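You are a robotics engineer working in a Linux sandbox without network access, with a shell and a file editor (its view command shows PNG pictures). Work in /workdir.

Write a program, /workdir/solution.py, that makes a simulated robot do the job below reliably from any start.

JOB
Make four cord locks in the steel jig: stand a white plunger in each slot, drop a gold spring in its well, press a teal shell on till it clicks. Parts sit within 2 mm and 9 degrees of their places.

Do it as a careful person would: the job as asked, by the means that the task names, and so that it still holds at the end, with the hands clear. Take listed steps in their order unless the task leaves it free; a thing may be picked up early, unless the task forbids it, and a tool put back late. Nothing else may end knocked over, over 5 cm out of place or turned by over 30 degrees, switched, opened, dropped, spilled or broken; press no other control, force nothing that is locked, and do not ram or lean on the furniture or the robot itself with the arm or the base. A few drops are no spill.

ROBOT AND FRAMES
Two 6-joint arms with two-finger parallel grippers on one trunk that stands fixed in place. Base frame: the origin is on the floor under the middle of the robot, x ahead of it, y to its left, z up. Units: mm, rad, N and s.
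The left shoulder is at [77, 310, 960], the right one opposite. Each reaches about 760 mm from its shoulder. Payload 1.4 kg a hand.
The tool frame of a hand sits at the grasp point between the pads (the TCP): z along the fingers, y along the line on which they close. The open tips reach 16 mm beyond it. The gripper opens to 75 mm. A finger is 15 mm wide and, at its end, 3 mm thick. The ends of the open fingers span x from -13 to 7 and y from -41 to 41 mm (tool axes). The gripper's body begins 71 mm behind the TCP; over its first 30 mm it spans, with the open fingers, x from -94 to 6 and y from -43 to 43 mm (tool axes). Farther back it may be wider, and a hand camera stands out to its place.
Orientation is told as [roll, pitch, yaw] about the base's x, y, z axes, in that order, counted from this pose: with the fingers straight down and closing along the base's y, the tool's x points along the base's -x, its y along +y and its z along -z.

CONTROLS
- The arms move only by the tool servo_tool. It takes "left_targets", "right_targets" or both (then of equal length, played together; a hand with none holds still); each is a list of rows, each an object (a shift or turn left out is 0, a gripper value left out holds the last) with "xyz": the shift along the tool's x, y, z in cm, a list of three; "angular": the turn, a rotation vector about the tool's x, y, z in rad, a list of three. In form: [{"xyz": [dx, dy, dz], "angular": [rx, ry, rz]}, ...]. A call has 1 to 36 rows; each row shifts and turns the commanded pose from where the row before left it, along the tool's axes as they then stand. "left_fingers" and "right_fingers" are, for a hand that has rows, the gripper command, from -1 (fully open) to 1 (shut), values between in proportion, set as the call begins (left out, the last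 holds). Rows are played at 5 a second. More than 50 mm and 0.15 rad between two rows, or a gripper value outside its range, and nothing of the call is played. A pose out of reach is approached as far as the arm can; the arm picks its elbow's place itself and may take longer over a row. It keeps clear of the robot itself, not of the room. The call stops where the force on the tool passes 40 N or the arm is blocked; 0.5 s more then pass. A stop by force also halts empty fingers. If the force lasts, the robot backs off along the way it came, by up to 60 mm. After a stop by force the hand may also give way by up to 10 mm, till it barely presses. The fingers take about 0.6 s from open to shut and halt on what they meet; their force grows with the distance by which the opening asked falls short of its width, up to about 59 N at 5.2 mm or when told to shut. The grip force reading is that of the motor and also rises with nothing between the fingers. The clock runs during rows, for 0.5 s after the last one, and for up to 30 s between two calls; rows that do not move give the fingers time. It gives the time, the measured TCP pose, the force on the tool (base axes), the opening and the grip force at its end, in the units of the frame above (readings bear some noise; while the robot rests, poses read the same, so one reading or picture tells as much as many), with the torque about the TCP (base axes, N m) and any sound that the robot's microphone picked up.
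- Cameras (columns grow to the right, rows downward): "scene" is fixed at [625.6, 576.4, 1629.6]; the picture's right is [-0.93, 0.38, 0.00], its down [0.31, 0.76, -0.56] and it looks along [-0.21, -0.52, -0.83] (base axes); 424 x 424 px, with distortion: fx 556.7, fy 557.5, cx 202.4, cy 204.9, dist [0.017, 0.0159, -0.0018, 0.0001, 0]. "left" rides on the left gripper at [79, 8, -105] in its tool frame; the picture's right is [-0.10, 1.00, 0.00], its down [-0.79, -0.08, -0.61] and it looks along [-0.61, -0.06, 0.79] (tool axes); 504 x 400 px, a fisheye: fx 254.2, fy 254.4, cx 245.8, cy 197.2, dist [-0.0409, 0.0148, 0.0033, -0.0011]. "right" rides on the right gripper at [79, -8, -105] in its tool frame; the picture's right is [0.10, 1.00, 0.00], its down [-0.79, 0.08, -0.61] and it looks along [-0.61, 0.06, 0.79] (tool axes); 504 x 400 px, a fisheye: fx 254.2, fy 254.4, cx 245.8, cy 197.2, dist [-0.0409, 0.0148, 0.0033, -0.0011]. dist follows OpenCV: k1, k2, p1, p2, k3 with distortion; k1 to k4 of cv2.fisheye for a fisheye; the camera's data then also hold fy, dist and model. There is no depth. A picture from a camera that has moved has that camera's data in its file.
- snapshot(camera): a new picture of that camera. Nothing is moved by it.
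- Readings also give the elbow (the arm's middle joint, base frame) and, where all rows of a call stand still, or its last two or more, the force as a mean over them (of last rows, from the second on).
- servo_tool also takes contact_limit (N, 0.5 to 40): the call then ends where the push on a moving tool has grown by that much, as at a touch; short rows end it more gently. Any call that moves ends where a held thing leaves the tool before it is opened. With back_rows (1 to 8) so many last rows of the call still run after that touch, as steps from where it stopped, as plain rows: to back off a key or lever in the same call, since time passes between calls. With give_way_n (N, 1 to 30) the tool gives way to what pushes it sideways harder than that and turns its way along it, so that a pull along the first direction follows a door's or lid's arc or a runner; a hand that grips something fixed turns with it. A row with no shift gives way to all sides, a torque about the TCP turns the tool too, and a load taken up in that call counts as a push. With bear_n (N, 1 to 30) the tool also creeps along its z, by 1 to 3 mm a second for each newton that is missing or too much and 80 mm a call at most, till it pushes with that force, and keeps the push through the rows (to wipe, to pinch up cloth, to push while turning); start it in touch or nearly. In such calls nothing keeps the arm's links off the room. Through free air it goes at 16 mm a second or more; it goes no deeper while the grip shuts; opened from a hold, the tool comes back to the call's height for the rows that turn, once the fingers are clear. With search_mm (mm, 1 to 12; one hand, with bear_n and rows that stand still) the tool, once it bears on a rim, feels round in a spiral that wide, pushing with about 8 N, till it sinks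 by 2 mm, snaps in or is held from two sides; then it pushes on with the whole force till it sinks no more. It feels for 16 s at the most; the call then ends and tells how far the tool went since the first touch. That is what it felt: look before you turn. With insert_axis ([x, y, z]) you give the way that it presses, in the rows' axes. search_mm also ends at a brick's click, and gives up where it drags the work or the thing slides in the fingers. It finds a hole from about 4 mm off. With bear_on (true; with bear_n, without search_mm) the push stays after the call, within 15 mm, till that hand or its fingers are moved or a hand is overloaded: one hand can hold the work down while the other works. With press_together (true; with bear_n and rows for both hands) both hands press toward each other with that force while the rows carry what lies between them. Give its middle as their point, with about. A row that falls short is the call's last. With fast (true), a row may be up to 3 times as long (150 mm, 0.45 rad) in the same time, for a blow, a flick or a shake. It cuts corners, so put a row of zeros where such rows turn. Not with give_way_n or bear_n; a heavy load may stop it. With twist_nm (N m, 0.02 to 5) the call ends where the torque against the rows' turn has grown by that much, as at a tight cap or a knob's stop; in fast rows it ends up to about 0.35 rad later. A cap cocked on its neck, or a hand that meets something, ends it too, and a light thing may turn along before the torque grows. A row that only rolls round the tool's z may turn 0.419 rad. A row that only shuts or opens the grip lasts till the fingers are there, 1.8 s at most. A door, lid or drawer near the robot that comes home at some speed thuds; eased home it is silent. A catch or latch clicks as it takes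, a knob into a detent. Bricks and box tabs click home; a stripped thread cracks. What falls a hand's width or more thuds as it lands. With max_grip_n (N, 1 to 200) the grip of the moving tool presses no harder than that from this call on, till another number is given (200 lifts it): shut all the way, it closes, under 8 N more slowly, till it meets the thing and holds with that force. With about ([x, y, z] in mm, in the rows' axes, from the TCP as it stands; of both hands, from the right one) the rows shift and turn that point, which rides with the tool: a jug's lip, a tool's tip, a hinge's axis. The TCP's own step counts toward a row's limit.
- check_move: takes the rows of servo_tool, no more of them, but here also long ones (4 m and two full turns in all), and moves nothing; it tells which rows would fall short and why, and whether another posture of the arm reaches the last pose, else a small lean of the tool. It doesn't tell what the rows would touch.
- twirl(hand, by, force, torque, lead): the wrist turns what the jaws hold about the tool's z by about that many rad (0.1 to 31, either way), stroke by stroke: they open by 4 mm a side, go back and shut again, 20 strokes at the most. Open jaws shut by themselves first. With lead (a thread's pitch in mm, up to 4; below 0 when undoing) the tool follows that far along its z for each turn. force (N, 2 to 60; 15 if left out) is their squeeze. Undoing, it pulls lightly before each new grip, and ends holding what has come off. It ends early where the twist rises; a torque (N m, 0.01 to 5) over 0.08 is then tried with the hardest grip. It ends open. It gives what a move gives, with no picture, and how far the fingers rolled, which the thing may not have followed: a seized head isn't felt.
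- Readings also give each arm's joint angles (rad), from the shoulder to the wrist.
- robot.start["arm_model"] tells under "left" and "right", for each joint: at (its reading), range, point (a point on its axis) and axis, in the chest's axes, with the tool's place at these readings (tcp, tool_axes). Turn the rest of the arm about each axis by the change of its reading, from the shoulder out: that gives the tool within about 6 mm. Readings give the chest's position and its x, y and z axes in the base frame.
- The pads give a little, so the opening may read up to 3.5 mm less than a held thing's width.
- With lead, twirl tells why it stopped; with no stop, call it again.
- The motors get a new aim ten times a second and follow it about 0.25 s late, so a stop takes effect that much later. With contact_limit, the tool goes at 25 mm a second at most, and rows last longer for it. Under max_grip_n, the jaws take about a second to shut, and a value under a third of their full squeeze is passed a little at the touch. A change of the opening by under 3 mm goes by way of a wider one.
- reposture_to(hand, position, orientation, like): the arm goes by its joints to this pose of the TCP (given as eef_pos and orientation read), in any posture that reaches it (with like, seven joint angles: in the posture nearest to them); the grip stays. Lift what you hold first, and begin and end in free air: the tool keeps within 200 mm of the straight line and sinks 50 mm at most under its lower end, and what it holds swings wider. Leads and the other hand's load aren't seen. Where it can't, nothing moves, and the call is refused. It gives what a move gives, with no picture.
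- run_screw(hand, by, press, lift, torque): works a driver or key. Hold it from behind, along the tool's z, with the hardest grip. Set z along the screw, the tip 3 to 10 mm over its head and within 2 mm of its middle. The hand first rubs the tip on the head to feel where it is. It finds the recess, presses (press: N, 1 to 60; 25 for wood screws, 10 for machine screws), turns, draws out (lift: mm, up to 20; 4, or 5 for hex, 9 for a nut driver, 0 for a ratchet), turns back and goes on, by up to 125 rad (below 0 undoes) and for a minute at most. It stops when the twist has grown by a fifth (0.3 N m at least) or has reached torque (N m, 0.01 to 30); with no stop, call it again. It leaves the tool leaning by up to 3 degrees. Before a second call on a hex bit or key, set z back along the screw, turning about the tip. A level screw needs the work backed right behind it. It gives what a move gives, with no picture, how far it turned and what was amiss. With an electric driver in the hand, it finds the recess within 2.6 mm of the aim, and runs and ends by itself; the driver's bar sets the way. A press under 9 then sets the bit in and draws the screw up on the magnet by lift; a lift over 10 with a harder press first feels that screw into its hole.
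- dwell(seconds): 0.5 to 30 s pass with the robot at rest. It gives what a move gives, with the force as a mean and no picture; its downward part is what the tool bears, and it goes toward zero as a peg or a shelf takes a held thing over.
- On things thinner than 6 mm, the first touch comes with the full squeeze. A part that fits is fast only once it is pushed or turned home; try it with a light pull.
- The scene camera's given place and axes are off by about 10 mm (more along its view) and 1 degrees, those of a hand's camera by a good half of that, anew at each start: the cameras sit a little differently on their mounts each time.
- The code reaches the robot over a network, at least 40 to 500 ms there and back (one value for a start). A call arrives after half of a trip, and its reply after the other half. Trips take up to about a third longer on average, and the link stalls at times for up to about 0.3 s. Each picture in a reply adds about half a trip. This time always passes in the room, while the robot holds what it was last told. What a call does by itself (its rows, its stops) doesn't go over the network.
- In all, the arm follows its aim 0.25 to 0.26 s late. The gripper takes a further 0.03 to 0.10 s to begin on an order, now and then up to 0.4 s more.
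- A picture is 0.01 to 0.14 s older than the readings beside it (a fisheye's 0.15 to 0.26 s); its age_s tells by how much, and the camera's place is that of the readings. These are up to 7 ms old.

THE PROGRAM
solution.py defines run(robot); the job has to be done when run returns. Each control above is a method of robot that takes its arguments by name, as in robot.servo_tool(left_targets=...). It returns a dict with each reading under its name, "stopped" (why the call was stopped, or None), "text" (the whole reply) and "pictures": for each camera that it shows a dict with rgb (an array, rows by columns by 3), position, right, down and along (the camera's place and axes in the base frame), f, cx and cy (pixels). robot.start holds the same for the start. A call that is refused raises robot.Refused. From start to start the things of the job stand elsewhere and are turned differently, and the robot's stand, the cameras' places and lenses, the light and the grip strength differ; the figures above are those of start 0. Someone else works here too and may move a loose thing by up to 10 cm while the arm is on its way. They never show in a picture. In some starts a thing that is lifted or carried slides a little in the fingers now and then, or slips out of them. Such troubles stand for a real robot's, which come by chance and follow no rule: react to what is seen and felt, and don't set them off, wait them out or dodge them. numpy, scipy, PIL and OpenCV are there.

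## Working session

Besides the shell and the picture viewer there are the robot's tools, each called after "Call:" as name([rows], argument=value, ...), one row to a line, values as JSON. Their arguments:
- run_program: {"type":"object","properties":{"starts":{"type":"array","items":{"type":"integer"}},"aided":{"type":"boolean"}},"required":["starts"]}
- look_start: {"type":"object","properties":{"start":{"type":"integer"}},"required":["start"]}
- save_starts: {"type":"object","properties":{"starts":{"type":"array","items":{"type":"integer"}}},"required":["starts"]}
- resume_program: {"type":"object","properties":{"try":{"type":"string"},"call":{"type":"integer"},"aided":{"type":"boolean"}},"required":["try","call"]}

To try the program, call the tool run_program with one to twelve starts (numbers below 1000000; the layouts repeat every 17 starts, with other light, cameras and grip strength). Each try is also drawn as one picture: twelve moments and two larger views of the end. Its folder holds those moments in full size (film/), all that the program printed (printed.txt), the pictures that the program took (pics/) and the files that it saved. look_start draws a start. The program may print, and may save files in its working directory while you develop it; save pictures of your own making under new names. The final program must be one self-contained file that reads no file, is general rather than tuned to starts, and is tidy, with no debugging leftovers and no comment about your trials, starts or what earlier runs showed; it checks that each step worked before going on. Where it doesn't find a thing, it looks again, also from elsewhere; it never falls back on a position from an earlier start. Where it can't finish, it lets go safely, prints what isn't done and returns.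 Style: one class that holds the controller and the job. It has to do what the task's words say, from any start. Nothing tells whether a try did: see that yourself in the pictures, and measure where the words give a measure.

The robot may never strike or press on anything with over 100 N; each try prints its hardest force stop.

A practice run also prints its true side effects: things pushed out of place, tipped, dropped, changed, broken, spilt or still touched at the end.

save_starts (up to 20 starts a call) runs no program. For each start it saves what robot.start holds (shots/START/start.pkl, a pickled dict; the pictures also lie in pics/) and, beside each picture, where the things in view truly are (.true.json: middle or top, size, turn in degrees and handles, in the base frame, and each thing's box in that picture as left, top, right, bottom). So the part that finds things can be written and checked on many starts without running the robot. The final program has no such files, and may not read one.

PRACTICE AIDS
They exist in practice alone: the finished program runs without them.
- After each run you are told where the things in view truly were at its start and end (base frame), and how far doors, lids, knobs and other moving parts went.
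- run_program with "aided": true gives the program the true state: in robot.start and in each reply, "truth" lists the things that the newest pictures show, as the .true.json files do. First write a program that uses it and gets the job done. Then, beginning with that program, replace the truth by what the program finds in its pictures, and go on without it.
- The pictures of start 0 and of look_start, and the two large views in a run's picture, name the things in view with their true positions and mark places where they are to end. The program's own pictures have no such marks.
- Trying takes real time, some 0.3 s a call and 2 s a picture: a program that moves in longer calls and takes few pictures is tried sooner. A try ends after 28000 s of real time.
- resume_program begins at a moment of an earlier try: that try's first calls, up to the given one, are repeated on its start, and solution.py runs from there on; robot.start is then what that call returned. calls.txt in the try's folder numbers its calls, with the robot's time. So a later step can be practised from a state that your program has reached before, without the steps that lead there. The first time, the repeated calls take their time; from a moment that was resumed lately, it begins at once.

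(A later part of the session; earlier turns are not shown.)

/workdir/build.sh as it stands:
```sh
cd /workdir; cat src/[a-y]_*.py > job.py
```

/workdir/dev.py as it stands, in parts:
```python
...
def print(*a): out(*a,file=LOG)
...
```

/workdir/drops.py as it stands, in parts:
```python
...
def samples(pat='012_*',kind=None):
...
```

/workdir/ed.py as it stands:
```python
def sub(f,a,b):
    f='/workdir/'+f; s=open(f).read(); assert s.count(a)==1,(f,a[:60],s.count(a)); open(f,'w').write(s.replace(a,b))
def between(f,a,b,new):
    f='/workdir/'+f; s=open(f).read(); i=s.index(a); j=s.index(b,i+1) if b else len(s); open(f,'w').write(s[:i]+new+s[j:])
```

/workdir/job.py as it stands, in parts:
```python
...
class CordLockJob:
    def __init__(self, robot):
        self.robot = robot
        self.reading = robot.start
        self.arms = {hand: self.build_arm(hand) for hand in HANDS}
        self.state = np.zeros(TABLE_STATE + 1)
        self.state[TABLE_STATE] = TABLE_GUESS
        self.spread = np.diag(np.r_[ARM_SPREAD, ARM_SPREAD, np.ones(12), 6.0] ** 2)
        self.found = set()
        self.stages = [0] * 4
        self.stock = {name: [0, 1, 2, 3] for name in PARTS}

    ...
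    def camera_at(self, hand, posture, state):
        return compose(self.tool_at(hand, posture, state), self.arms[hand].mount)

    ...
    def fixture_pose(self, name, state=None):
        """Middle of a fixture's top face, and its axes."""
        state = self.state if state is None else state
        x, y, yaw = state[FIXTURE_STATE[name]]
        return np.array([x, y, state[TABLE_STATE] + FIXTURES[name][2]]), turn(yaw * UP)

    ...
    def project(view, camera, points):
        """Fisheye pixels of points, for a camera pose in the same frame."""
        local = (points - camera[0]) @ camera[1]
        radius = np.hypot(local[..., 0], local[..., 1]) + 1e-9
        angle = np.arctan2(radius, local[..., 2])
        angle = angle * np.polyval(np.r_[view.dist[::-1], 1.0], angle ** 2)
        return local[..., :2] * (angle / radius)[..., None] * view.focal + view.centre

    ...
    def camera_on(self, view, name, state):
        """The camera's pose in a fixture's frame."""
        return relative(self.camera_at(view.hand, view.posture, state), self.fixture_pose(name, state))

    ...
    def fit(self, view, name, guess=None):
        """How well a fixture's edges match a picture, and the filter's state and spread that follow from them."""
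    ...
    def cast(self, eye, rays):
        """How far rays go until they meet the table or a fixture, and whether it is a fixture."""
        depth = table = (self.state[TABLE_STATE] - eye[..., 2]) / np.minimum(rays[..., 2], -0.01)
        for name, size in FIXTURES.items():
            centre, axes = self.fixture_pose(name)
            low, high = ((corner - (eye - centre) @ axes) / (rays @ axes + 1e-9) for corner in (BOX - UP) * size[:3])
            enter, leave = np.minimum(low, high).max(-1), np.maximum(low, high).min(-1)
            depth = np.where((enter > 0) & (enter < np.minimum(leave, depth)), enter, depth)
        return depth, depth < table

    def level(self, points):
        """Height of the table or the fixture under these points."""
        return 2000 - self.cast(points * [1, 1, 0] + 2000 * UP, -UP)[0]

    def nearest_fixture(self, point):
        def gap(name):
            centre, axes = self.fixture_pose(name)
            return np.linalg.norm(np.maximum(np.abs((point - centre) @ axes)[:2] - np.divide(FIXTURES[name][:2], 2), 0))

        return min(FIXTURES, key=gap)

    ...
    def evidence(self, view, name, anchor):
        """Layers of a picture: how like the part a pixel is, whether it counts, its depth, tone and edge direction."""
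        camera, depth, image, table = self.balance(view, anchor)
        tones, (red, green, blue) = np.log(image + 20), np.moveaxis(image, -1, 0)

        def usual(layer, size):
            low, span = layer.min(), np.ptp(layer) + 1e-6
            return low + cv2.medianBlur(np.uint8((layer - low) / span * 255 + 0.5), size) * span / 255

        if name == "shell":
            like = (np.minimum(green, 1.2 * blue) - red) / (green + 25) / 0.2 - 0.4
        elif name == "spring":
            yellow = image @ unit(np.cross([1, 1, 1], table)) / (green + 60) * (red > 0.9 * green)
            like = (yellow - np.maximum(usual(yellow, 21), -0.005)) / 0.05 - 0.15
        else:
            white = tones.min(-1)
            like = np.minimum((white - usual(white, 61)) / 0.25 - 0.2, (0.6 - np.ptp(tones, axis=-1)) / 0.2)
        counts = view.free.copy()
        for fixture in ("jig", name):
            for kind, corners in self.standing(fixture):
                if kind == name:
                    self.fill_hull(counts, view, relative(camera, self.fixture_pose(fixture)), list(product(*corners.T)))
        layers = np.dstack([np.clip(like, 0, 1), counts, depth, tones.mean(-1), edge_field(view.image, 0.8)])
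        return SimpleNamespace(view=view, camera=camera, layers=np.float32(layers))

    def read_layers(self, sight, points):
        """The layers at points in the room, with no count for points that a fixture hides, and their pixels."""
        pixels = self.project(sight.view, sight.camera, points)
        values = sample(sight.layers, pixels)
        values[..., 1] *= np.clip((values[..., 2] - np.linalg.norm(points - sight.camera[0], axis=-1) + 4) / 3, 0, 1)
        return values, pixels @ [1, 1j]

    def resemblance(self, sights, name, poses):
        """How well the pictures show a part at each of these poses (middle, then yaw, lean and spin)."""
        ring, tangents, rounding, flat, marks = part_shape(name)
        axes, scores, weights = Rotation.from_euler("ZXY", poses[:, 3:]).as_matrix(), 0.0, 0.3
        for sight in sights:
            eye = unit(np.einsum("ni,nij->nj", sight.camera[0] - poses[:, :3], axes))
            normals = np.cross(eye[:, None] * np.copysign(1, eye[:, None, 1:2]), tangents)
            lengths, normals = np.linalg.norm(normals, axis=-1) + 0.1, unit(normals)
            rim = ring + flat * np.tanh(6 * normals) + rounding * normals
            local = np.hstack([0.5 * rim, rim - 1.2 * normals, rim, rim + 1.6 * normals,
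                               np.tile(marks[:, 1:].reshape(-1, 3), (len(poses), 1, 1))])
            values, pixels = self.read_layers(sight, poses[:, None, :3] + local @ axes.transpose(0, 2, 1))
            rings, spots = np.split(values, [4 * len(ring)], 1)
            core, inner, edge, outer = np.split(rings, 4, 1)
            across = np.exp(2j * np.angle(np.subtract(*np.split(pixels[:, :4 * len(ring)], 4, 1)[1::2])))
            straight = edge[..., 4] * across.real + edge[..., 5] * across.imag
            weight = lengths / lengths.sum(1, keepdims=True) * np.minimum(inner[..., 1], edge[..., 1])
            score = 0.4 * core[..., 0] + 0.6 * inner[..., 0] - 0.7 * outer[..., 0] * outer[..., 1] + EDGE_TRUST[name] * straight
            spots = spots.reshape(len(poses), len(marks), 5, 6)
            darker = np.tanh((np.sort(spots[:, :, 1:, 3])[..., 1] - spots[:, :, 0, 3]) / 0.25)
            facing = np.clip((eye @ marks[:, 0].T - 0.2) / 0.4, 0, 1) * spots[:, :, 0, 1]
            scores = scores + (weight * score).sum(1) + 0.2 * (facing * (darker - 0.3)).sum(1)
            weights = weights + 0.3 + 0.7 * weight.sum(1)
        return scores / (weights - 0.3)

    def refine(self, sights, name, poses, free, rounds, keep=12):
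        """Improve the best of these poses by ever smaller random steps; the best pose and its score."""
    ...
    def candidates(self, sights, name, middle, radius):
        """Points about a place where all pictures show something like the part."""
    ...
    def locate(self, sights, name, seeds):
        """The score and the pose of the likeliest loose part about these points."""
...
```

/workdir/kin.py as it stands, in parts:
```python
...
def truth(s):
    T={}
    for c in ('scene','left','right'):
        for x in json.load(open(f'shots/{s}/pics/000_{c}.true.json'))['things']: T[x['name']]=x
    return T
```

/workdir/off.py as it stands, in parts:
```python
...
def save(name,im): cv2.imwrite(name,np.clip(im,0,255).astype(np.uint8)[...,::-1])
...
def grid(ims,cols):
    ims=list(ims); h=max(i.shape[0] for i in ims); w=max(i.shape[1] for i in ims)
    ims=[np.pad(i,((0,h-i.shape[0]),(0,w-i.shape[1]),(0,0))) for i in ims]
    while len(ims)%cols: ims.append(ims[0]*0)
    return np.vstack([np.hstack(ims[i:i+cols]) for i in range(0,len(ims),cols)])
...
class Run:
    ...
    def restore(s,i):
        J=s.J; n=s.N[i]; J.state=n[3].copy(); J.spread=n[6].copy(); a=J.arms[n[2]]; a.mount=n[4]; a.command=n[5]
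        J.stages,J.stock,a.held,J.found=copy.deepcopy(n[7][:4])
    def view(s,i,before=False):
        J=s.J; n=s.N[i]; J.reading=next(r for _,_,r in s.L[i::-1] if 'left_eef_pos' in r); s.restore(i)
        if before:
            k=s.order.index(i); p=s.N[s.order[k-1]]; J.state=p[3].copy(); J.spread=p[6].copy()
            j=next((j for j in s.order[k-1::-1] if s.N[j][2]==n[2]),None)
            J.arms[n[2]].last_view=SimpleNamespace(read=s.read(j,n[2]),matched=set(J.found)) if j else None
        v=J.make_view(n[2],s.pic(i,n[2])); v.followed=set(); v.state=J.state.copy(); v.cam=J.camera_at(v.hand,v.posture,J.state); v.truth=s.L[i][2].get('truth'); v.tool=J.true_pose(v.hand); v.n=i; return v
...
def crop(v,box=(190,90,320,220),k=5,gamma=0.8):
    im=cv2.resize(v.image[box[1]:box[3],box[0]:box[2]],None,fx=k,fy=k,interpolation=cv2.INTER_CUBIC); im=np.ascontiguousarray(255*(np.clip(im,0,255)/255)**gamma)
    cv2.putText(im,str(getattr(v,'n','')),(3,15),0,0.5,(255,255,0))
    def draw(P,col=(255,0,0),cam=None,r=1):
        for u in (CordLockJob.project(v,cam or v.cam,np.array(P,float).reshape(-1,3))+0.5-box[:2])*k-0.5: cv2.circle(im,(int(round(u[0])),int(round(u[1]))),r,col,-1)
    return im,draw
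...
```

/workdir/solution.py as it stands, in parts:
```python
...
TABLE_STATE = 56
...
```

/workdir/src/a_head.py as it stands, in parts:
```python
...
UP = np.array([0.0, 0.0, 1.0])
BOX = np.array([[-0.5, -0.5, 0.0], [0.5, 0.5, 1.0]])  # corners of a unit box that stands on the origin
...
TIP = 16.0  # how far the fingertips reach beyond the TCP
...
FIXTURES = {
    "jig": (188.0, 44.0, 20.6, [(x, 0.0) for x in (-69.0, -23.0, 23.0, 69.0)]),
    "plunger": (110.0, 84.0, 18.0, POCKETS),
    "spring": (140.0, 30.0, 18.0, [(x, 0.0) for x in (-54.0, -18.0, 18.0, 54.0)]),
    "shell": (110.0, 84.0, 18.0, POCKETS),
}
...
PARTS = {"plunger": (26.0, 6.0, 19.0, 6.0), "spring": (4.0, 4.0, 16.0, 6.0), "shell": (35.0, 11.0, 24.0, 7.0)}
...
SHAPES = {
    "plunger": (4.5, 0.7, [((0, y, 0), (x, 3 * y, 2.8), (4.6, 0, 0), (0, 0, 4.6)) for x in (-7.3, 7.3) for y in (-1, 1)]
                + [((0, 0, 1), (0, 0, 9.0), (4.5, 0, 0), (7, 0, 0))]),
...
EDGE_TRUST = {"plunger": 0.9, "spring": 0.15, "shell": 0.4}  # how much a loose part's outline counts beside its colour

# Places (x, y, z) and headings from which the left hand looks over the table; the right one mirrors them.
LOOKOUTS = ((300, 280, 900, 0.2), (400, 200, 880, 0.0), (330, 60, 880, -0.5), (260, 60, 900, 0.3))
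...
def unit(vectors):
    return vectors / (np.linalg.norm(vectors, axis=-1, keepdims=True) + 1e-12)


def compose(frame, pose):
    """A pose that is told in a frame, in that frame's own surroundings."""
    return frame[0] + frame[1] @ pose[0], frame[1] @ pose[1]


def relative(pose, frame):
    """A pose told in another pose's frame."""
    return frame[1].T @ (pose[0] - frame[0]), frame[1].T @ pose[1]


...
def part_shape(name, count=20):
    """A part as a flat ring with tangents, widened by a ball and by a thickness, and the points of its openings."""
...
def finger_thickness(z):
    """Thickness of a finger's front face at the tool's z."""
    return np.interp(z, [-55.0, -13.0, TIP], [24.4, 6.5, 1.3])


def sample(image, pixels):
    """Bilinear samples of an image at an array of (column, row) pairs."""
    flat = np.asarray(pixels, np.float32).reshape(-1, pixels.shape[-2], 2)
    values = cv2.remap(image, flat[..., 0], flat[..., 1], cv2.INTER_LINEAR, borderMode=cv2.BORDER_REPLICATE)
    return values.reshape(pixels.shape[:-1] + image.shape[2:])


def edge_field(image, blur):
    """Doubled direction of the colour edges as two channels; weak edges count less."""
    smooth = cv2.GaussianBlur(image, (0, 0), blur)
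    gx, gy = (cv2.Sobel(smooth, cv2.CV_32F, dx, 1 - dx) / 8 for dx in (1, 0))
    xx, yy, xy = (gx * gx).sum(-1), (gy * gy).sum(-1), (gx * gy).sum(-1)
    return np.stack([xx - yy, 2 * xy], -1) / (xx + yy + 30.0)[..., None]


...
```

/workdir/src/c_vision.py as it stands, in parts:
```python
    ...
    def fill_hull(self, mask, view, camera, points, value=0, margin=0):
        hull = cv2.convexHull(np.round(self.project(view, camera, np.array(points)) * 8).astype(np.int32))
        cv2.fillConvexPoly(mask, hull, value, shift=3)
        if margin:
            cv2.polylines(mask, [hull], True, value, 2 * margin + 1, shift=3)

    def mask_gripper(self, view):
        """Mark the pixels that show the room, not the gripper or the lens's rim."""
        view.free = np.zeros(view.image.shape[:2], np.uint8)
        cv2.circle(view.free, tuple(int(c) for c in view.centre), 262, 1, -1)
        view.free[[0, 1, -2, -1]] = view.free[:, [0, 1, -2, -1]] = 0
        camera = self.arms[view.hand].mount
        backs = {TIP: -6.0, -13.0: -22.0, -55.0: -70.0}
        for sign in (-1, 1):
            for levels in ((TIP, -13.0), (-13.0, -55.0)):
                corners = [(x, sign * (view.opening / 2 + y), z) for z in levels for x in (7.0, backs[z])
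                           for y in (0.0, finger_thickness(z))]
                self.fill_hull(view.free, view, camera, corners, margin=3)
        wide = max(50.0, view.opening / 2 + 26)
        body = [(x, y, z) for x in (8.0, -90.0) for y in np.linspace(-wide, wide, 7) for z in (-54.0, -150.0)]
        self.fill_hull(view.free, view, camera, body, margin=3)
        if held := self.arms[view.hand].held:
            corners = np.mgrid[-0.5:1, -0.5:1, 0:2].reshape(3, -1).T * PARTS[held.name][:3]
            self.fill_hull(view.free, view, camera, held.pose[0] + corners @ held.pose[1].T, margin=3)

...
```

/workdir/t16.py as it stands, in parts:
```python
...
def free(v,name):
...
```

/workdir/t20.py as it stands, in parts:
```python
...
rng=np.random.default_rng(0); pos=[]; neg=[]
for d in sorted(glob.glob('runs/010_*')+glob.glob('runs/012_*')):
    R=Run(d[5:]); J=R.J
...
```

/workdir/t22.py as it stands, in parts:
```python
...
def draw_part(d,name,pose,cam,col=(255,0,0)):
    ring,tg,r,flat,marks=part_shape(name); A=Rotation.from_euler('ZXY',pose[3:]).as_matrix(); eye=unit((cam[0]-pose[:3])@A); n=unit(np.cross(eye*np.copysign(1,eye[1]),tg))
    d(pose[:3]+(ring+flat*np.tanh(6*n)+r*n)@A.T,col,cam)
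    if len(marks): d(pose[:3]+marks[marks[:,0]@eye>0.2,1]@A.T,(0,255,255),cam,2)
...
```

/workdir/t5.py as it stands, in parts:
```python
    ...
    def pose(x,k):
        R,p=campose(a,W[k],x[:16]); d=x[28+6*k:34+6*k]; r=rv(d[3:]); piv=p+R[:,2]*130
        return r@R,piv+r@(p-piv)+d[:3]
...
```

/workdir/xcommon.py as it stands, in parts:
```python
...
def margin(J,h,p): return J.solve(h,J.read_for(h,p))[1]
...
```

View /workdir/pics/m.png

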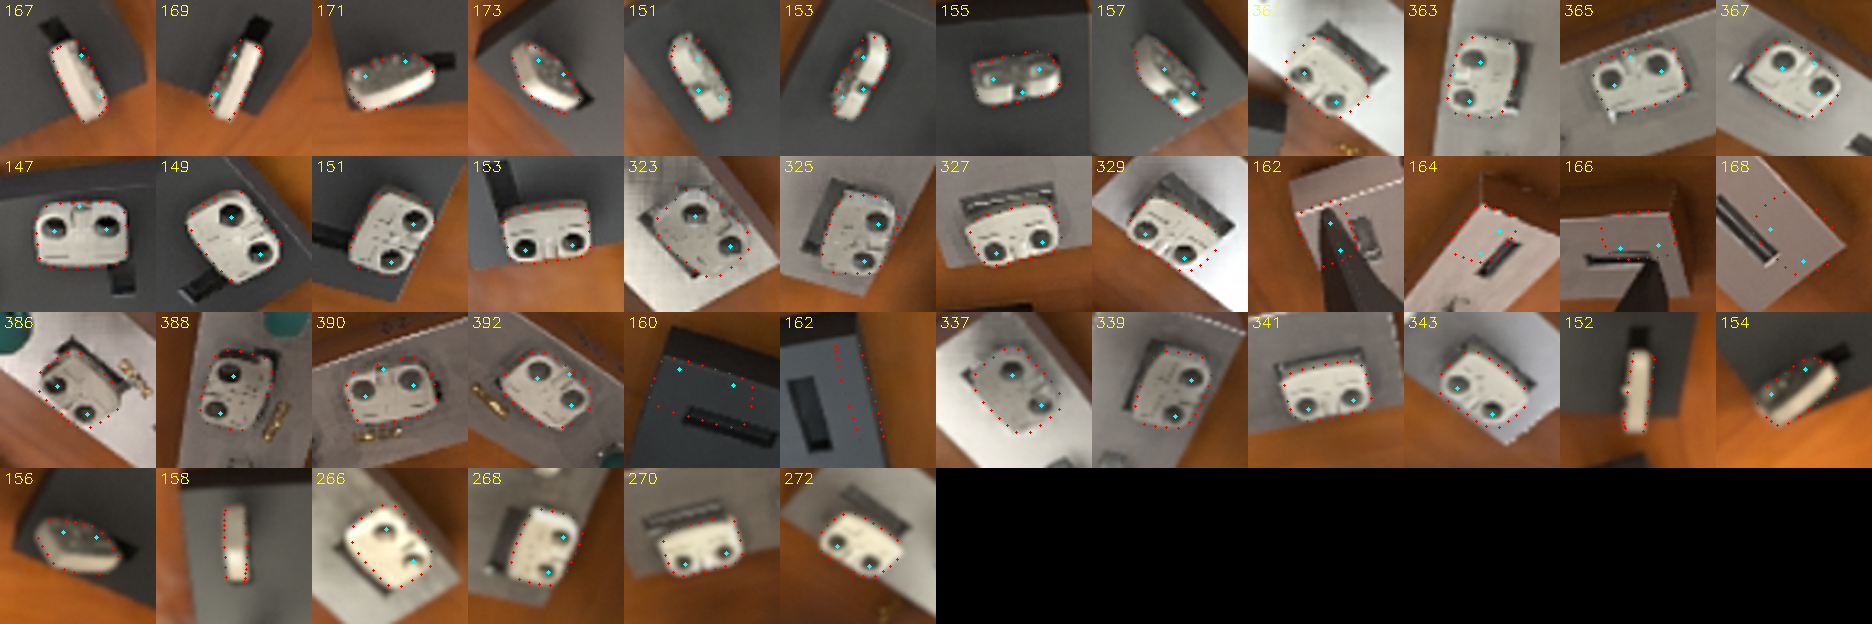

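```bash
cd /workdir; sed -i 's/(x, 3 \* y, 2.8)/(x, 3 * y, 3.4)/' src/a_head.py; sh build.sh; python3 t22.py shell 40; cp pics/m.png pics/m1.png; python3 t22.py spring 24; python3 - <<'E'
from off import *
for r,I in(('012_start41',range(150,400)),('012_start42',range(150,400))):
    R=Run(r); seen={}
    for i in I:
        if i<len(R.L):
            for t in R.L[i][2].get('truth') or []:
                if t['name']=='white plunger': seen.setdefault((tuple(t['centre']),t['yaw'],t['tilt']),i)
    print(r,seen)
E
```

```text
35 table 255 7 1.50 [419.6 -65.7 744.6] z 6.0 ang [153.  99. 167.] tilt 81.0 | (array([412., -73., 746.]), -41.0, 90) 2s
35 jig 282 8 1.49 [420.  -65.8 744.3] z 5.6 ang [  79.   92. -117.] tilt 89.0 | (array([418., -29., 775.]), -90.0, 10) 3s
36 holder 211 7 1.24 [ 417.7 -263.6  762.7] z 24.3 ang [-73. -18.   3.] tilt 18.0 | (array([ 425., -264.,  763.]), -73.0, 20) 2s
36 table 272 8 1.43 [ 442.7 -124.9  744.4] z 5.8 ang [ 104.  102. -168.] tilt 79.0 | (array([ 451., -126.,  746.]), 113.0, 90) 2s
36 jig 302 8 1.13 [409.3  59.  771.3] z 32.7 ang [-89.  -2.   3.] tilt 4.0 | (array([419.,  60., 774.]), 90.0, 13) 2s
38 holder 201 8 1.32 [362.1 -43.8 763.2] z 24.5 ang [100.   5.   1.] tilt 5.0 | (array([365., -39., 763.]), -78.0, 0) 2s
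38 table 260 5 1.61 [394.8 165.9 744. ] z 5.4 ang [-53.  85. 114.] tilt 92.0 | (array([396., 170., 746.]), -117.0, 90) 2s
38 jig 289 8 1.16 [245.4 321.2 772.7] z 33.6 ang [86. -8. 18.] tilt 19.0 | (array([245., 324., 774.]), 92.0, 0) 2s
41 holder 222 8 1.39 [ 323.2 -158.4  761.6] z 22.4 ang [-83.  62.  13.] tilt 63.0 | (array([ 325., -159.,  762.]), -74.0, 57) 3s
41 table 289 8 1.19 [376.2 -33.1 772.8] z 33.0 ang [-88.   3.   1.] tilt 3.0 | (array([379., -35., 773.]), -89.0, 0) 3s
41 jig 322 8 1.17 [360.8  65.4 773.3] z 33.6 ang [92. -2. -4.] tilt 4.0 | (array([365.,  63., 774.]), 92.0, 0) 3s
42 holder 210 7 1.23 [ 470.9 -211.2  765.4] z 24.2 ang [88. -0. -3.] tilt 3.0 | (array([ 474., -217.,  763.]), -93.0, 0) 2s
42 table 266 8 1.13 [ 471.2 -210.7  766.7] z 25.0 ang [-92.   1.  -3.] tilt 3.0 | (array([ 506., -151.,  752.]), -91.0, 0) 3s
42 jig 295 8 1.23 [459.1 -77.2 775.2] z 33.7 ang [-87.   4.   2.] tilt 4.0 | (array([465., -83., 774.]), -89.0, 0) 2s
35 holder 194 8 1.07 [370.  -37.5 761.7] z 22.9 ang [-2. -1.  1.] tilt 2.0 | (array([362., -45., 760.]), -60.0, 0) 2s
35 table 228 8 1.05 [400.1  33.8 767.6] z 28.8 ang [161.  -1. 179.] tilt 178.0 | (array([394.,  27., 769.]), 161.0, 0) 2s
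35 jig 311 8 1.07 [399.7  33.1 769.4] z 30.7 ang [177.   1.  -2.] tilt 2.0 | (array([414.,  17., 771.]), 88.0, 0) 2s
36 holder 183 8 0.97 [298.4  62.5 760.1] z 20.4 ang [161.  92. 164.] tilt 88.0 | (array([309.,  64., 760.]), -37.0, 90) 2s
36 table 241 8 0.80 [362.  -71.6 741.5] z 2.7 ang [   4.   91. -159.] tilt 89.0 | (array([372., -73., 742.]), -156.0, 90) 2s
36 jig 331 8 0.97 [362.2 -72.3 741.3] z 2.5 ang [-67.   0.  80.] tilt 80.0 | (array([415., -80., 771.]), -142.0, 0) 2s
38 holder 173 8 1.07 [322.8  90.8 761. ] z 22.4 ang [130.  -2. -15.] tilt 15.0 | (array([325.,  95., 760.]), -137.0, 14) 2s
38 table 230 8 1.07 [262.8 243.2 768.9] z 30.3 ang [  45.    0. -180.] tilt 180.0 | (array([264., 246., 769.]), 92.0, 0) 2s
41 holder 192 8 0.66 [272.7   0.8 760.3] z 20.7 ang [151.  90.  36.] tilt 90.0 | (array([272.,   5., 760.]), -61.0, 0) 2s
41 table 258 8 1.01 [309.9  42.  750.8] z 11.2 ang [  -5.    0. -177.] tilt 177.0 | (array([315.,  42., 748.]), 90.0, 0) 2s
41 jig 353 8 0.42 [369.1   7.7 762.7] z 23.0 ang [-88.  91.  78.] tilt 90.0 | (array([373.,   6., 763.]), 169.0, 90) 2s
42 holder 182 8 1.01 [337.1 -21.7 762. ] z 20.5 ang [110.  90.  31.] tilt 90.0 | (array([343., -26., 760.]), -41.0, 90) 2s
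42 table 239 8 0.88 [412.6 -26.6 753.2] z 11.8 ang [132.  -0. 174.] tilt 174.0 | (array([420., -32., 748.]), -171.0, 0) 2s
46 table 194 8 0.90 [351.3 135.9 752.4] z 12.2 ang [ 89.   0. 176.] tilt 176.0 | (array([360., 127., 748.]), 161.0, 0) 2s
46 jig 237 8 0.74 [455.2  80.6 743.8] z 2.3 ang [  42.   91. -128.] tilt 89.0 | (array([461.,  68., 742.]), -90.0, 90) 2s
012_start41 {((295.0, 239.0, 762.0), -63.0, 0): 150, ((322.0, 185.0, 762.0), -63.0, 0): 150, ((365.0, -29.0, 765.0), -90.0, 8): 150, ((365.0, 63.0, 765.0), -89.0, 0): 150, ((322.0, 185.0, 762.0), -62.0, 1): 153, ((320.0, 185.0, 775.0), -62.0, 1): 155, ((321.0, 185.0, 809.0), -62.0, 1): 157, ((397.0, 220.0, 743.0), -71.0, 90): 158, ((294.0, 239.0, 762.0), -63.0, 1): 373, ((294.0, 238.0, 762.0), -62.0, 1): 374, ((294.0, 238.0, 777.0), -62.0, 1): 376, ((293.0, 238.0, 801.0), -62.0, 1): 378, ((296.0, 237.0, 851.0), -62.0, 1): 379, ((368.0, 13.0, 853.0), -89.0, 1): 380, ((367.0, 14.0, 808.0), -89.0, 1): 381, ((358.0, 16.0, 764.0), -97.0, 90): 382}
012_start42 {((465.0, -37.0, 765.0), -90.0, 0): 150, ((397.0, 99.0, 762.0), -84.0, 0): 150, ((438.0, 163.0, 762.0), -84.0, 0): 150, ((465.0, -83.0, 765.0), -90.0, 0): 150, ((396.0, 99.0, 762.0), -85.0, 1): 151, ((397.0, 99.0, 772.0), -85.0, 1): 153, ((397.0, 99.0, 815.0), -85.0, 1): 155, ((404.0, -16.0, 749.0), 93.0, 180): 156, ((438.0, 163.0, 762.0), -83.0, 2): 325, ((437.0, 164.0, 774.0), -83.0, 2): 327, ((438.0, 163.0, 774.0), -83.0, 2): 328, ((438.0, 163.0, 798.0), -83.0, 2): 329, ((437.0, 164.0, 849.0), -83.0, 2): 330, ((463.0, 11.0, 853.0), -89.0, 1): 331, ((464.0, 9.0, 815.0), -89.0, 2): 332, ((472.0, 10.0, 764.0), -91.0, 90): 333}
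```

View /workdir/pics/m1.png

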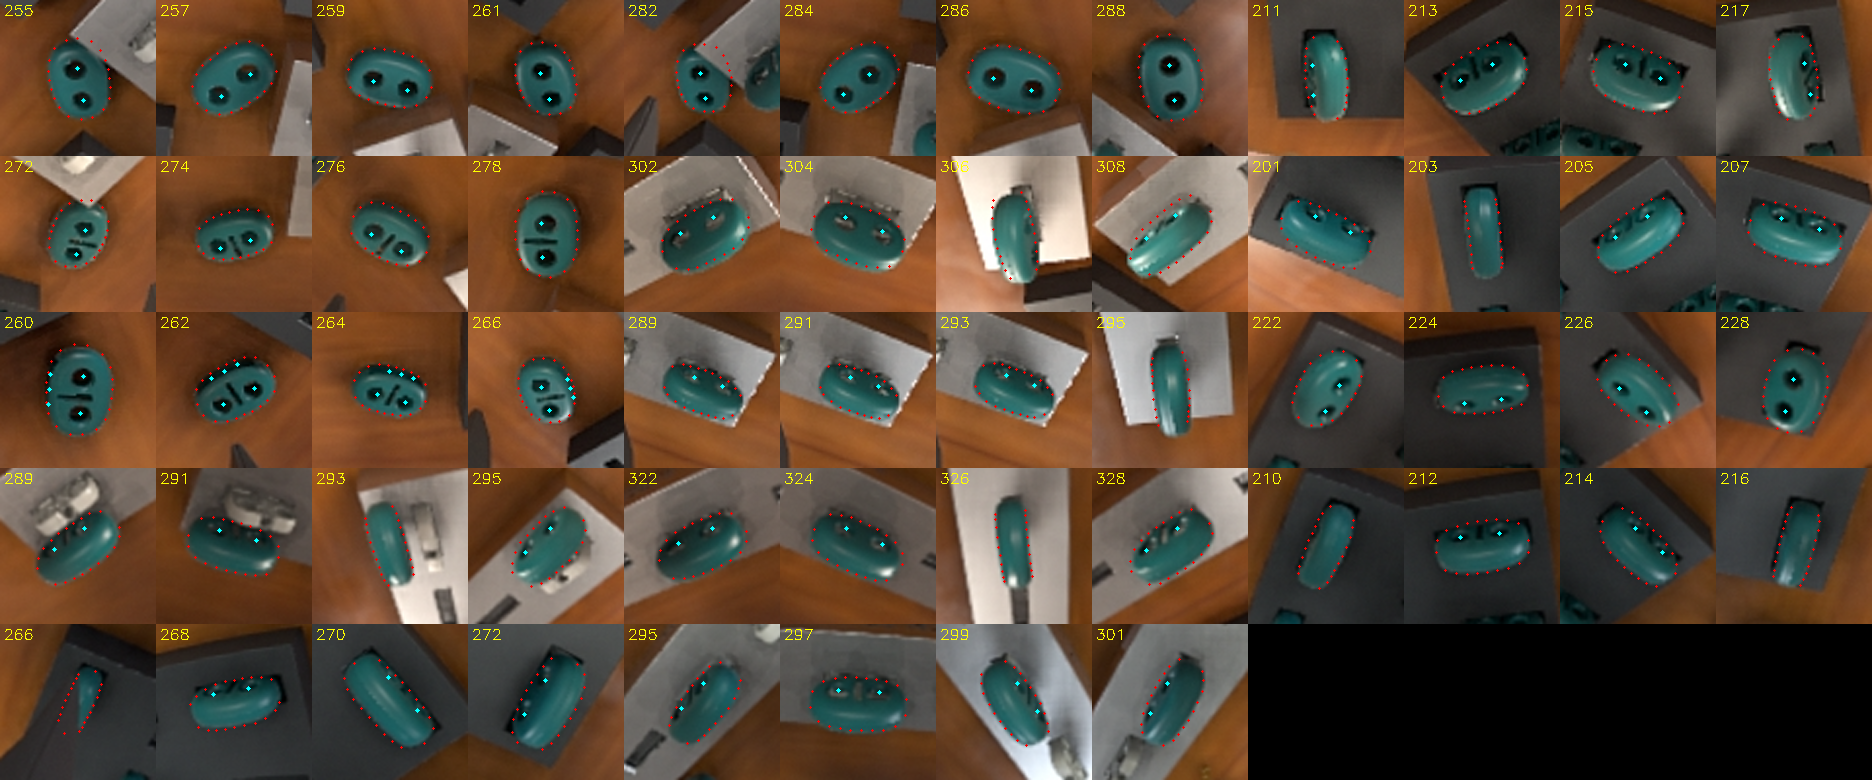

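```bash
cd /workdir; cat > t23.py <<'E'
from t22 import *
ims=[]
for s in samples(kind='shell'):
    if not s.truth or s.truth[2]!=90: continue
    R=s.R; J=R.J; V=[R.view(i) for i in s.ids]; S=[J.evidence(v,s.name,J.nearest_fixture(s.point)) for v in V]
    sc,p=J.locate(S,s.name,J.candidates(S,s.name,s.point,50)); p[4]=np.pi/2; p[2]=J.state[TABLE_STATE]+5.5; a=J.refine(S,'shell',p[None],[1.5,1.5,0,.15,0,0],7); b=J.refine(S,'shell',(p+[0,0,0,0,0,np.pi])[None],[1.5,1.5,0,.15,0,0],7); print(s.run,a[0],b[0],a[1]-b[1],np.degrees(a[1][3]+a[1][5]),s.truth[1])
    for v,e in zip(V,S):
        half=30; u=np.round(J.project(v,e.camera,p[:3])).astype(int); im,d=crop(v,(u[0]-half,u[1]-half,u[0]+half,u[1]+half),5.5,0.6); draw_part(d,'shell',a[1],e.camera); ims.append(im)
save('pics/m.png',grid(ims,4))
E
python3 t23.py
```

```text
35 1.4647526135034625 1.4246365539107249 [-0.04  0.08  0.    0.    0.   -3.14] 320.8339783682151 -41.0
36 1.3637333515408214 1.2199164401126923 [ 0.33 -0.16  0.   -0.07  0.   -3.14] 293.28410471367306 113.0
38 1.5944179067721218 1.4338210659634278 [-0.25  0.13  0.    0.03  0.   -3.14] 62.25682671457026 -117.0
```

View /workdir/pics/m.png

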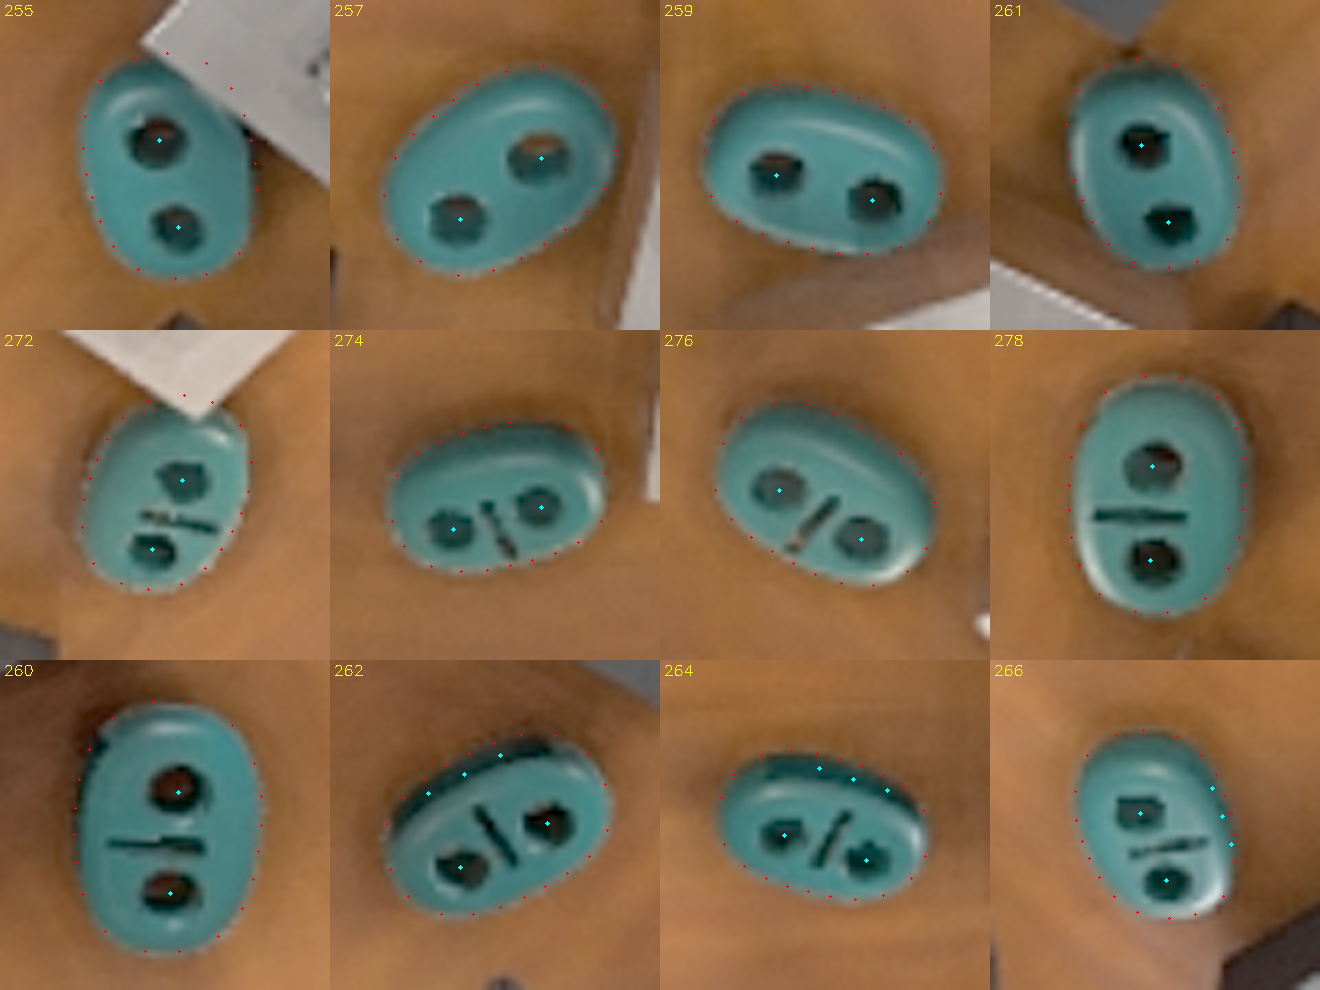

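```bash
cd /workdir; cat > src/e_z_loose.py <<'E'
    # ---------------------------------------------------------------- the table

    def cast(self, eye, rays):
        """How far rays go until they meet the table or a fixture, and whether it is a fixture."""
        depth = table = (self.state[TABLE_STATE] - eye[..., 2]) / np.minimum(rays[..., 2], -0.01)
        for name, size in FIXTURES.items():
            centre, axes = self.fixture_pose(name)
            low, high = ((corner - (eye - centre) @ axes) / (rays @ axes + 1e-9) for corner in (BOX - UP) * size[:3])
            enter, leave = np.minimum(low, high).max(-1), np.maximum(low, high).min(-1)
            depth = np.where((enter > 0) & (enter < np.minimum(leave, depth)), enter, depth)
        return depth, depth < table

    def level(self, points):
        """Height of the table or the fixture under these points."""
        return 2000 - self.cast(points * [1, 1, 0] + 2000 * UP, -UP)[0]

    def gaps(self, points):
        """How far points lie beside each fixture."""
        poses = [self.fixture_pose(name) for name in FIXTURES]
        return np.array([np.linalg.norm(np.maximum(np.abs((points - centre) @ axes)[..., :2] - np.divide(size[:2], 2), 0), axis=-1)
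                         for (centre, axes), size in zip(poses, FIXTURES.values())])

    def nearest_fixture(self, point):
        return list(FIXTURES)[np.argmin(self.gaps(point))]

    def balance(self, view, camera):
        """A picture's depths, where it shows a fixture, its colours with the fixtures grey, and the table's colour."""
        rays = self.rays(view, camera, np.moveaxis(np.indices(view.free.shape)[::-1], 0, -1))
        depth, fixture = self.cast(camera[0], rays)
        image, near = cv2.GaussianBlur(view.image, (0, 0), 0.7), (view.free > 0) & (rays[..., 2] < -0.3)
        if (fixture & near).sum() > 300:
            grey = np.median(image[fixture & near], 0) + 1
            image = np.float32(image * grey.mean() / grey)
        around = near & ~fixture & (cv2.dilate(np.uint8(fixture), np.ones((41, 41))) > 0)
        return depth, fixture, image, np.median(image[around if around.sum() > 1000 else near], 0)

    def chart_clutter(self):
        """Map how high other things may stand: up to where the pictures show bare table behind them."""
        ground = np.moveaxis(np.mgrid[2:CHART:5, 2 - CHART:CHART:5, 0:1][..., 0], 0, -1) + self.state[TABLE_STATE] * UP
        points = ground + np.arange(0, CLUTTER, 10.0)[:, None, None, None] * UP
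        bare, count = 0.0, 0.02
        for view in self.overviews:
            camera = self.camera_at(view.hand, view.posture, self.state)
            depth, fixture, image, table = self.balance(view, camera)
            tint, usual = (colour - colour.mean(-1, keepdims=True) for colour in (image, table))
            wood = (unit(tint) @ unit(usual) > 0.94) & (tint @ usual / (image.mean(-1) + 20) > 0.4 * usual @ usual / (table.mean() + 20))
            shown = view.free * ~ndimage.binary_dilation(fixture, iterations=3) * np.minimum(1, 250 / depth) ** 3
            values = sample(np.float32(np.dstack([wood * shown, shown])), self.project(view, camera, points))
            bare, count = bare + values[..., 0], count + values[..., 1]
        heights = 10 * np.cumprod(bare / count < 0.4, 0).sum(0) * (self.gaps(ground).min(0) > 9)
        self.clutter = np.kron(ndimage.grey_opening(heights, 2), np.ones((5, 5), np.float32)).astype(np.float32)

    def chart(self):
        """Map the heights of the clutter, the fixtures and the parts in them, one cell a millimetre."""
        table = self.state[TABLE_STATE]
        self.relief = np.float32(table + cv2.dilate(self.clutter, np.ones((7, 7))))
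        boxes = [(name, (BOX - UP) * size[:3]) for name, size in FIXTURES.items()]
        for name, corners in boxes + [(name, corners) for name in FIXTURES for _, corners in self.standing(name)]:
            centre, axes = self.fixture_pose(name)
            cells = (centre + np.array(list(product(*corners.T))) @ axes.T)[:, 1::-1] + [CHART, 0]
            cv2.fillConvexPoly(self.relief, cv2.convexHull(np.int32(np.round(8 * cells))), centre[2] + corners[1, 2], shift=3)

    @staticmethod
    def charted(chart, points):
        cells = np.clip(np.round(points[..., :2] + [0, CHART]).astype(int), 0, np.subtract(chart.shape, 1))
        return chart[cells[..., 0], cells[..., 1]]

    def is_clear(self, pose, opening):
        """Whether the gripper stays over all that is charted."""
        points = pose[0] + gripper_shape(opening) @ pose[1].T
        return (points[:, 2] - self.charted(self.relief, points)).min() > -0.5

    # ---------------------------------------------------------------- finding loose parts

    def evidence(self, view, name, anchor):
        """Layers of a picture: how like the part a pixel is, whether it counts, its depth, tone and edge direction."""
        camera = compose(self.fixture_pose(anchor), self.camera_on(view, anchor, view.state))
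        depth, _, image, table = self.balance(view, camera)
        tones, (red, green, blue) = np.log(image + 20), np.moveaxis(image, -1, 0)

        def usual(layer, size):
            low, span = layer.min(), np.ptp(layer) + 1e-6
            return low + cv2.medianBlur(np.uint8((layer - low) / span * 255 + 0.5), size) * span / 255

        if name == "shell":
            like = (np.minimum(green, 1.2 * blue) - red) / (green + 25) / 0.2 - 0.4
        elif name == "spring":
            yellow = image @ unit(np.cross([1, 1, 1], table)) / (green + 60) * (red > 0.9 * green)
            like = (yellow - np.maximum(usual(yellow, 21), -0.005)) / 0.04 - 0.15
        else:
            white = tones.min(-1)
            like = np.minimum((white - usual(white, 61)) / 0.25 - 0.2, (0.6 - np.ptp(tones, axis=-1)) / 0.2)
        counts = view.free.copy()
        for fixture in ("jig", name):
            for kind, corners in self.standing(fixture):
                if kind == name:
                    self.fill_hull(counts, view, relative(camera, self.fixture_pose(fixture)), list(product(*corners.T)))
        layers = np.dstack([np.clip(like, 0, 1), counts, depth, tones.mean(-1), edge_field(view.image, 0.8)])
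        return SimpleNamespace(view=view, camera=camera, layers=np.float32(layers))

    def read_layers(self, sight, layers, points):
        """The layers at points in the room, with no count for points that a fixture hides, and their pixels."""
        pixels = self.project(sight.view, sight.camera, points)
        values = sample(layers, pixels)
        values[..., 1] *= np.clip((values[..., 2] - np.linalg.norm(points - sight.camera[0], axis=-1) + 4) / 3, 0, 1)
        return values, pixels @ [1, 1j]

    def resemblance(self, sights, name, trials):
        """How well the pictures show a part for each trial: its middle, then yaw, lean and spin."""
        ring, tangents, rounding, flat, marks = part_shape(name)
        axes, scores, weights = Rotation.from_euler("ZXY", trials[:, 3:]).as_matrix(), 0.0, 0.0
        for sight in sights:
            eye = unit(np.einsum("ni,nij->nj", sight.camera[0] - trials[:, :3], axes))
            normals = np.cross(eye[:, None] * np.copysign(1, eye[:, None, 1:2]), tangents)
            lengths, normals = np.linalg.norm(normals, axis=-1) + 0.1, unit(normals)
            rim = ring + flat * np.tanh(6 * normals) + rounding * normals
            local = np.hstack([0.5 * rim, rim - 1.2 * normals, rim, rim + 1.6 * normals,
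                               np.tile(marks[:, 1:].reshape(-1, 3), (len(trials), 1, 1))])
            values, pixels = self.read_layers(sight, sight.layers, trials[:, None, :3] + local @ axes.transpose(0, 2, 1))
            core, inner, edge, outer, spots = np.split(values, len(ring) * np.arange(1, 5), 1)
            across = np.exp(2j * np.angle(np.subtract(*np.split(pixels, len(ring) * np.arange(1, 5), 1)[1::2])))
            straight = edge[..., 4] * across.real + edge[..., 5] * across.imag
            weight = lengths / lengths.sum(1, keepdims=True) * np.minimum(inner[..., 1], edge[..., 1])
            score = 0.4 * core[..., 0] + 0.6 * inner[..., 0] - 0.7 * outer[..., 0] * outer[..., 1] + EDGE_TRUST[name] * straight
            spots = spots.reshape(len(trials), len(marks), 5, 6)
            darker = np.tanh((np.sort(spots[:, :, 1:, 3])[..., 2] - spots[:, :, 0, 3]) / 0.35)
            facing = np.clip((eye @ marks[:, 0].T - 0.2) / 0.4, 0, 1) * spots[:, :, 0, 1]
            scores = scores + (weight * score).sum(1) + 0.25 * (facing * (darker - 0.4)).sum(1)
            weights = weights + 0.3 + 0.7 * weight.sum(1)
        return scores / weights

    def refine(self, sights, name, trials, free, rounds=7, keep=8):
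        """Improve the best of these trials by ever smaller random steps; its score, and the trial."""
        random = np.random.default_rng(0)
        for size in 0.72 ** np.arange(rounds + 1):
            scores = self.resemblance(sights, name, trials) - 0.12 * np.sin(2 * trials[:, 4]) ** 2
            best = trials[np.argsort(-scores)[:keep]]
            steps = random.normal(0, size * np.array(free), (30 * keep, 6)) * (random.random((30 * keep, 6)) < 0.7)
            trials = np.vstack([best, np.resize(best, steps.shape) + steps])
        return scores.max(), best[0]

    def candidates(self, sights, name, middle, radius):
        """Points about a place, clear of the clutter, where the pictures agree on something like the part."""
        steps = np.arange(-radius, radius + 1, 2.0)
        ground = np.stack(np.broadcast_arrays(middle[0] + steps, middle[1] + steps[:, None], 0.0), -1)
        points = ground + (self.level(ground) + np.array([2.0, 6.0, 11.0, 16.0])[:, None, None])[..., None] * UP
        total, count = 0.0, 0.5
        for sight in sights:
            like, counts, depth = np.moveaxis(sight.layers[..., :3], -1, 0)
            if name == "plunger":
                like = (like + np.linalg.norm(sight.layers[..., 4:], axis=-1)) / 2
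            blob = cv2.GaussianBlur(like * counts, (0, 0), PARTS[name][0] / 6 + 1)
            values = self.read_layers(sight, np.dstack([blob, counts, depth]), points)[0]
            total, count = total + np.sqrt(values[..., 0]) * values[..., 1], count + values[..., 1]
        score, points, found = (total / count * (self.charted(self.clutter, ground) == 0)).ravel(), points.reshape(-1, 3), []
        while len(found) < 14 and score.max() > 0.2:
            found.append(points[np.argmax(score)])
            score[np.linalg.norm((points - found[-1])[:, :2], axis=1) < 4 + PARTS[name][0] / 3] = 0
        return found

    def locate(self, sights, name, seeds):
        """The score and the trial of the likeliest loose part about these points."""
        random, fits = np.random.default_rng(0), []
        for seed in seeds:
            trials = np.c_[random.normal(seed, 1 + PARTS[name][0] / 12, (1500, 3)), random.uniform(-np.pi, np.pi, (1500, 3))]
            standing, cocked, lying = np.split(trials, 3)
            standing[:, 4:], cocked[:, 4], lying[:, 4] = 0.0, 0.0, np.pi / 2
            lying[:, 2] = self.level(lying[:, :3]) + PARTS[name][1] / 2
            fits += [self.refine(sights, name, some, [2, 2, 2, 0.2, 0.05, 0.25], 2, 5) for some in (standing, cocked, lying)]
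        fits = [fit for fit in fits if not self.charted(self.clutter, fit[1])]
        fits = [self.refine(sights, name, trial + flip[None], [1.5, 1.5, 1.5, 0.15, 0.15, 0.25])
                for _, trial in sorted(fits, key=lambda fit: -fit[0])[:4] for flip in FLIPS]
        return max(fits, key=lambda fit: fit[0], default=(0.0, None))

E
python3 - <<'E'
from ed import *
sub('src/a_head.py','''# Places (x, y, z) and headings''','''FLIPS = np.outer([0, np.pi], np.eye(6)[5])  # a trial pose as it is, and with head and foot exchanged
CHART = 900  # the charts of the table reach this far ahead and to either side
CLUTTER = 80.0  # the greatest height that is allowed for other things on the table

# Places (x, y, z) and headings''')
sub('src/a_head.py','''def sample(''','''def finger_back(z):
    """The tool's x of a finger's sloping back at the tool's z; its front is at 7."""
    return np.interp(z, [-71.0, -55.0, -13.0, TIP], [-94.0, -70.0, -22.0, -6.0])


@cache
def gripper_shape(opening):
    """Points on the fingers, the gripper's body and its camera; those far from the tips keep a margin."""
    fingers = [(x, sign * (opening / 2 + y), z - (z - TIP) * 0.03) for z in np.r_[TIP:-14:-3, -20:-72:-10]
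               for x in np.linspace(finger_back(z), 7, 7) for y in (0, finger_thickness(z) + 0.7) for sign in (-1, 1)]
    body = product(np.linspace(-96, 8, 8), np.linspace(-46, 46, 7), (-71, -85, -105))
    camera = product((30, 50, 66, 79, 92), (-24, -12, 0, 12, 24), (-92, -105, -118))
    return np.array([*fingers, *body, *(point for point in camera if point[0] > 60 or point[2] < -100)], float)


def sample(''')
sub('src/a_head.py','''        self.found = set()
''','''        self.found, self.overviews = set(), []
        self.clutter = self.relief = None
''')
sub('src/c_vision.py','''        backs = {TIP: -6.0, -13.0: -22.0, -55.0: -70.0}
''','')
sub('src/c_vision.py','backs[z]','finger_back(z)')
E
sh build.sh
cat > t24.py <<'E'
from off import *
ims=[]
for d in sorted(glob.glob('runs/012_*')+glob.glob('runs/010_*'))[2:]:
    R=Run(d[5:]); J=R.J; I=[i for i in R.snaps if i in R.N][:8]; V=[R.view(i) for i in I]; R.restore(R.order[12]); J.overviews=V; t0=time.time(); J.chart_clutter(); J.chart()
    im=cv2.applyColorMap(np.uint8(np.clip((J.relief-J.state[TABLE_STATE])*3,0,255)),cv2.COLORMAP_TURBO)[750:50:-2,1500:450:-2,::-1].copy(); cv2.putText(im,d[-2:],(5,20),0,0.6,(255,255,255)); ims.append(im[::1]); 
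print(time.time()-t0); save('pics/m.png',cv2.resize(grid(ims,4),None,fx=0.85,fy=0.85))
E
python3 t24.py
```

```text
1.1586337089538574Traceback (most recent call last):
  File "<stdin>", line 23, in <module>
  File "/workdir/ed.py", line 2, in sub
    f='/workdir/'+f; s=open(f).read(); assert s.count(a)==1,(f,a[:60],s.count(a)); open(f,'w').write(s.replace(a,b))
                                              ^^^^^^^^^^^^^
AssertionError: ('/workdir/src/a_head.py', '        self.found = set()\n', 0)
```

```bash
cd /workdir; python3 - <<'E'
from ed import *
sub('src/b_core.py','''        self.found = set()
''','''        self.found, self.overviews = set(), []
        self.clutter = self.relief = None
''')
sub('src/c_vision.py','''        backs = {TIP: -6.0, -13.0: -22.0, -55.0: -70.0}
''','')
sub('src/c_vision.py','backs[z]','finger_back(z)')
E
sh build.sh; python3 t24.py
```

```text
1.162121295928955
```

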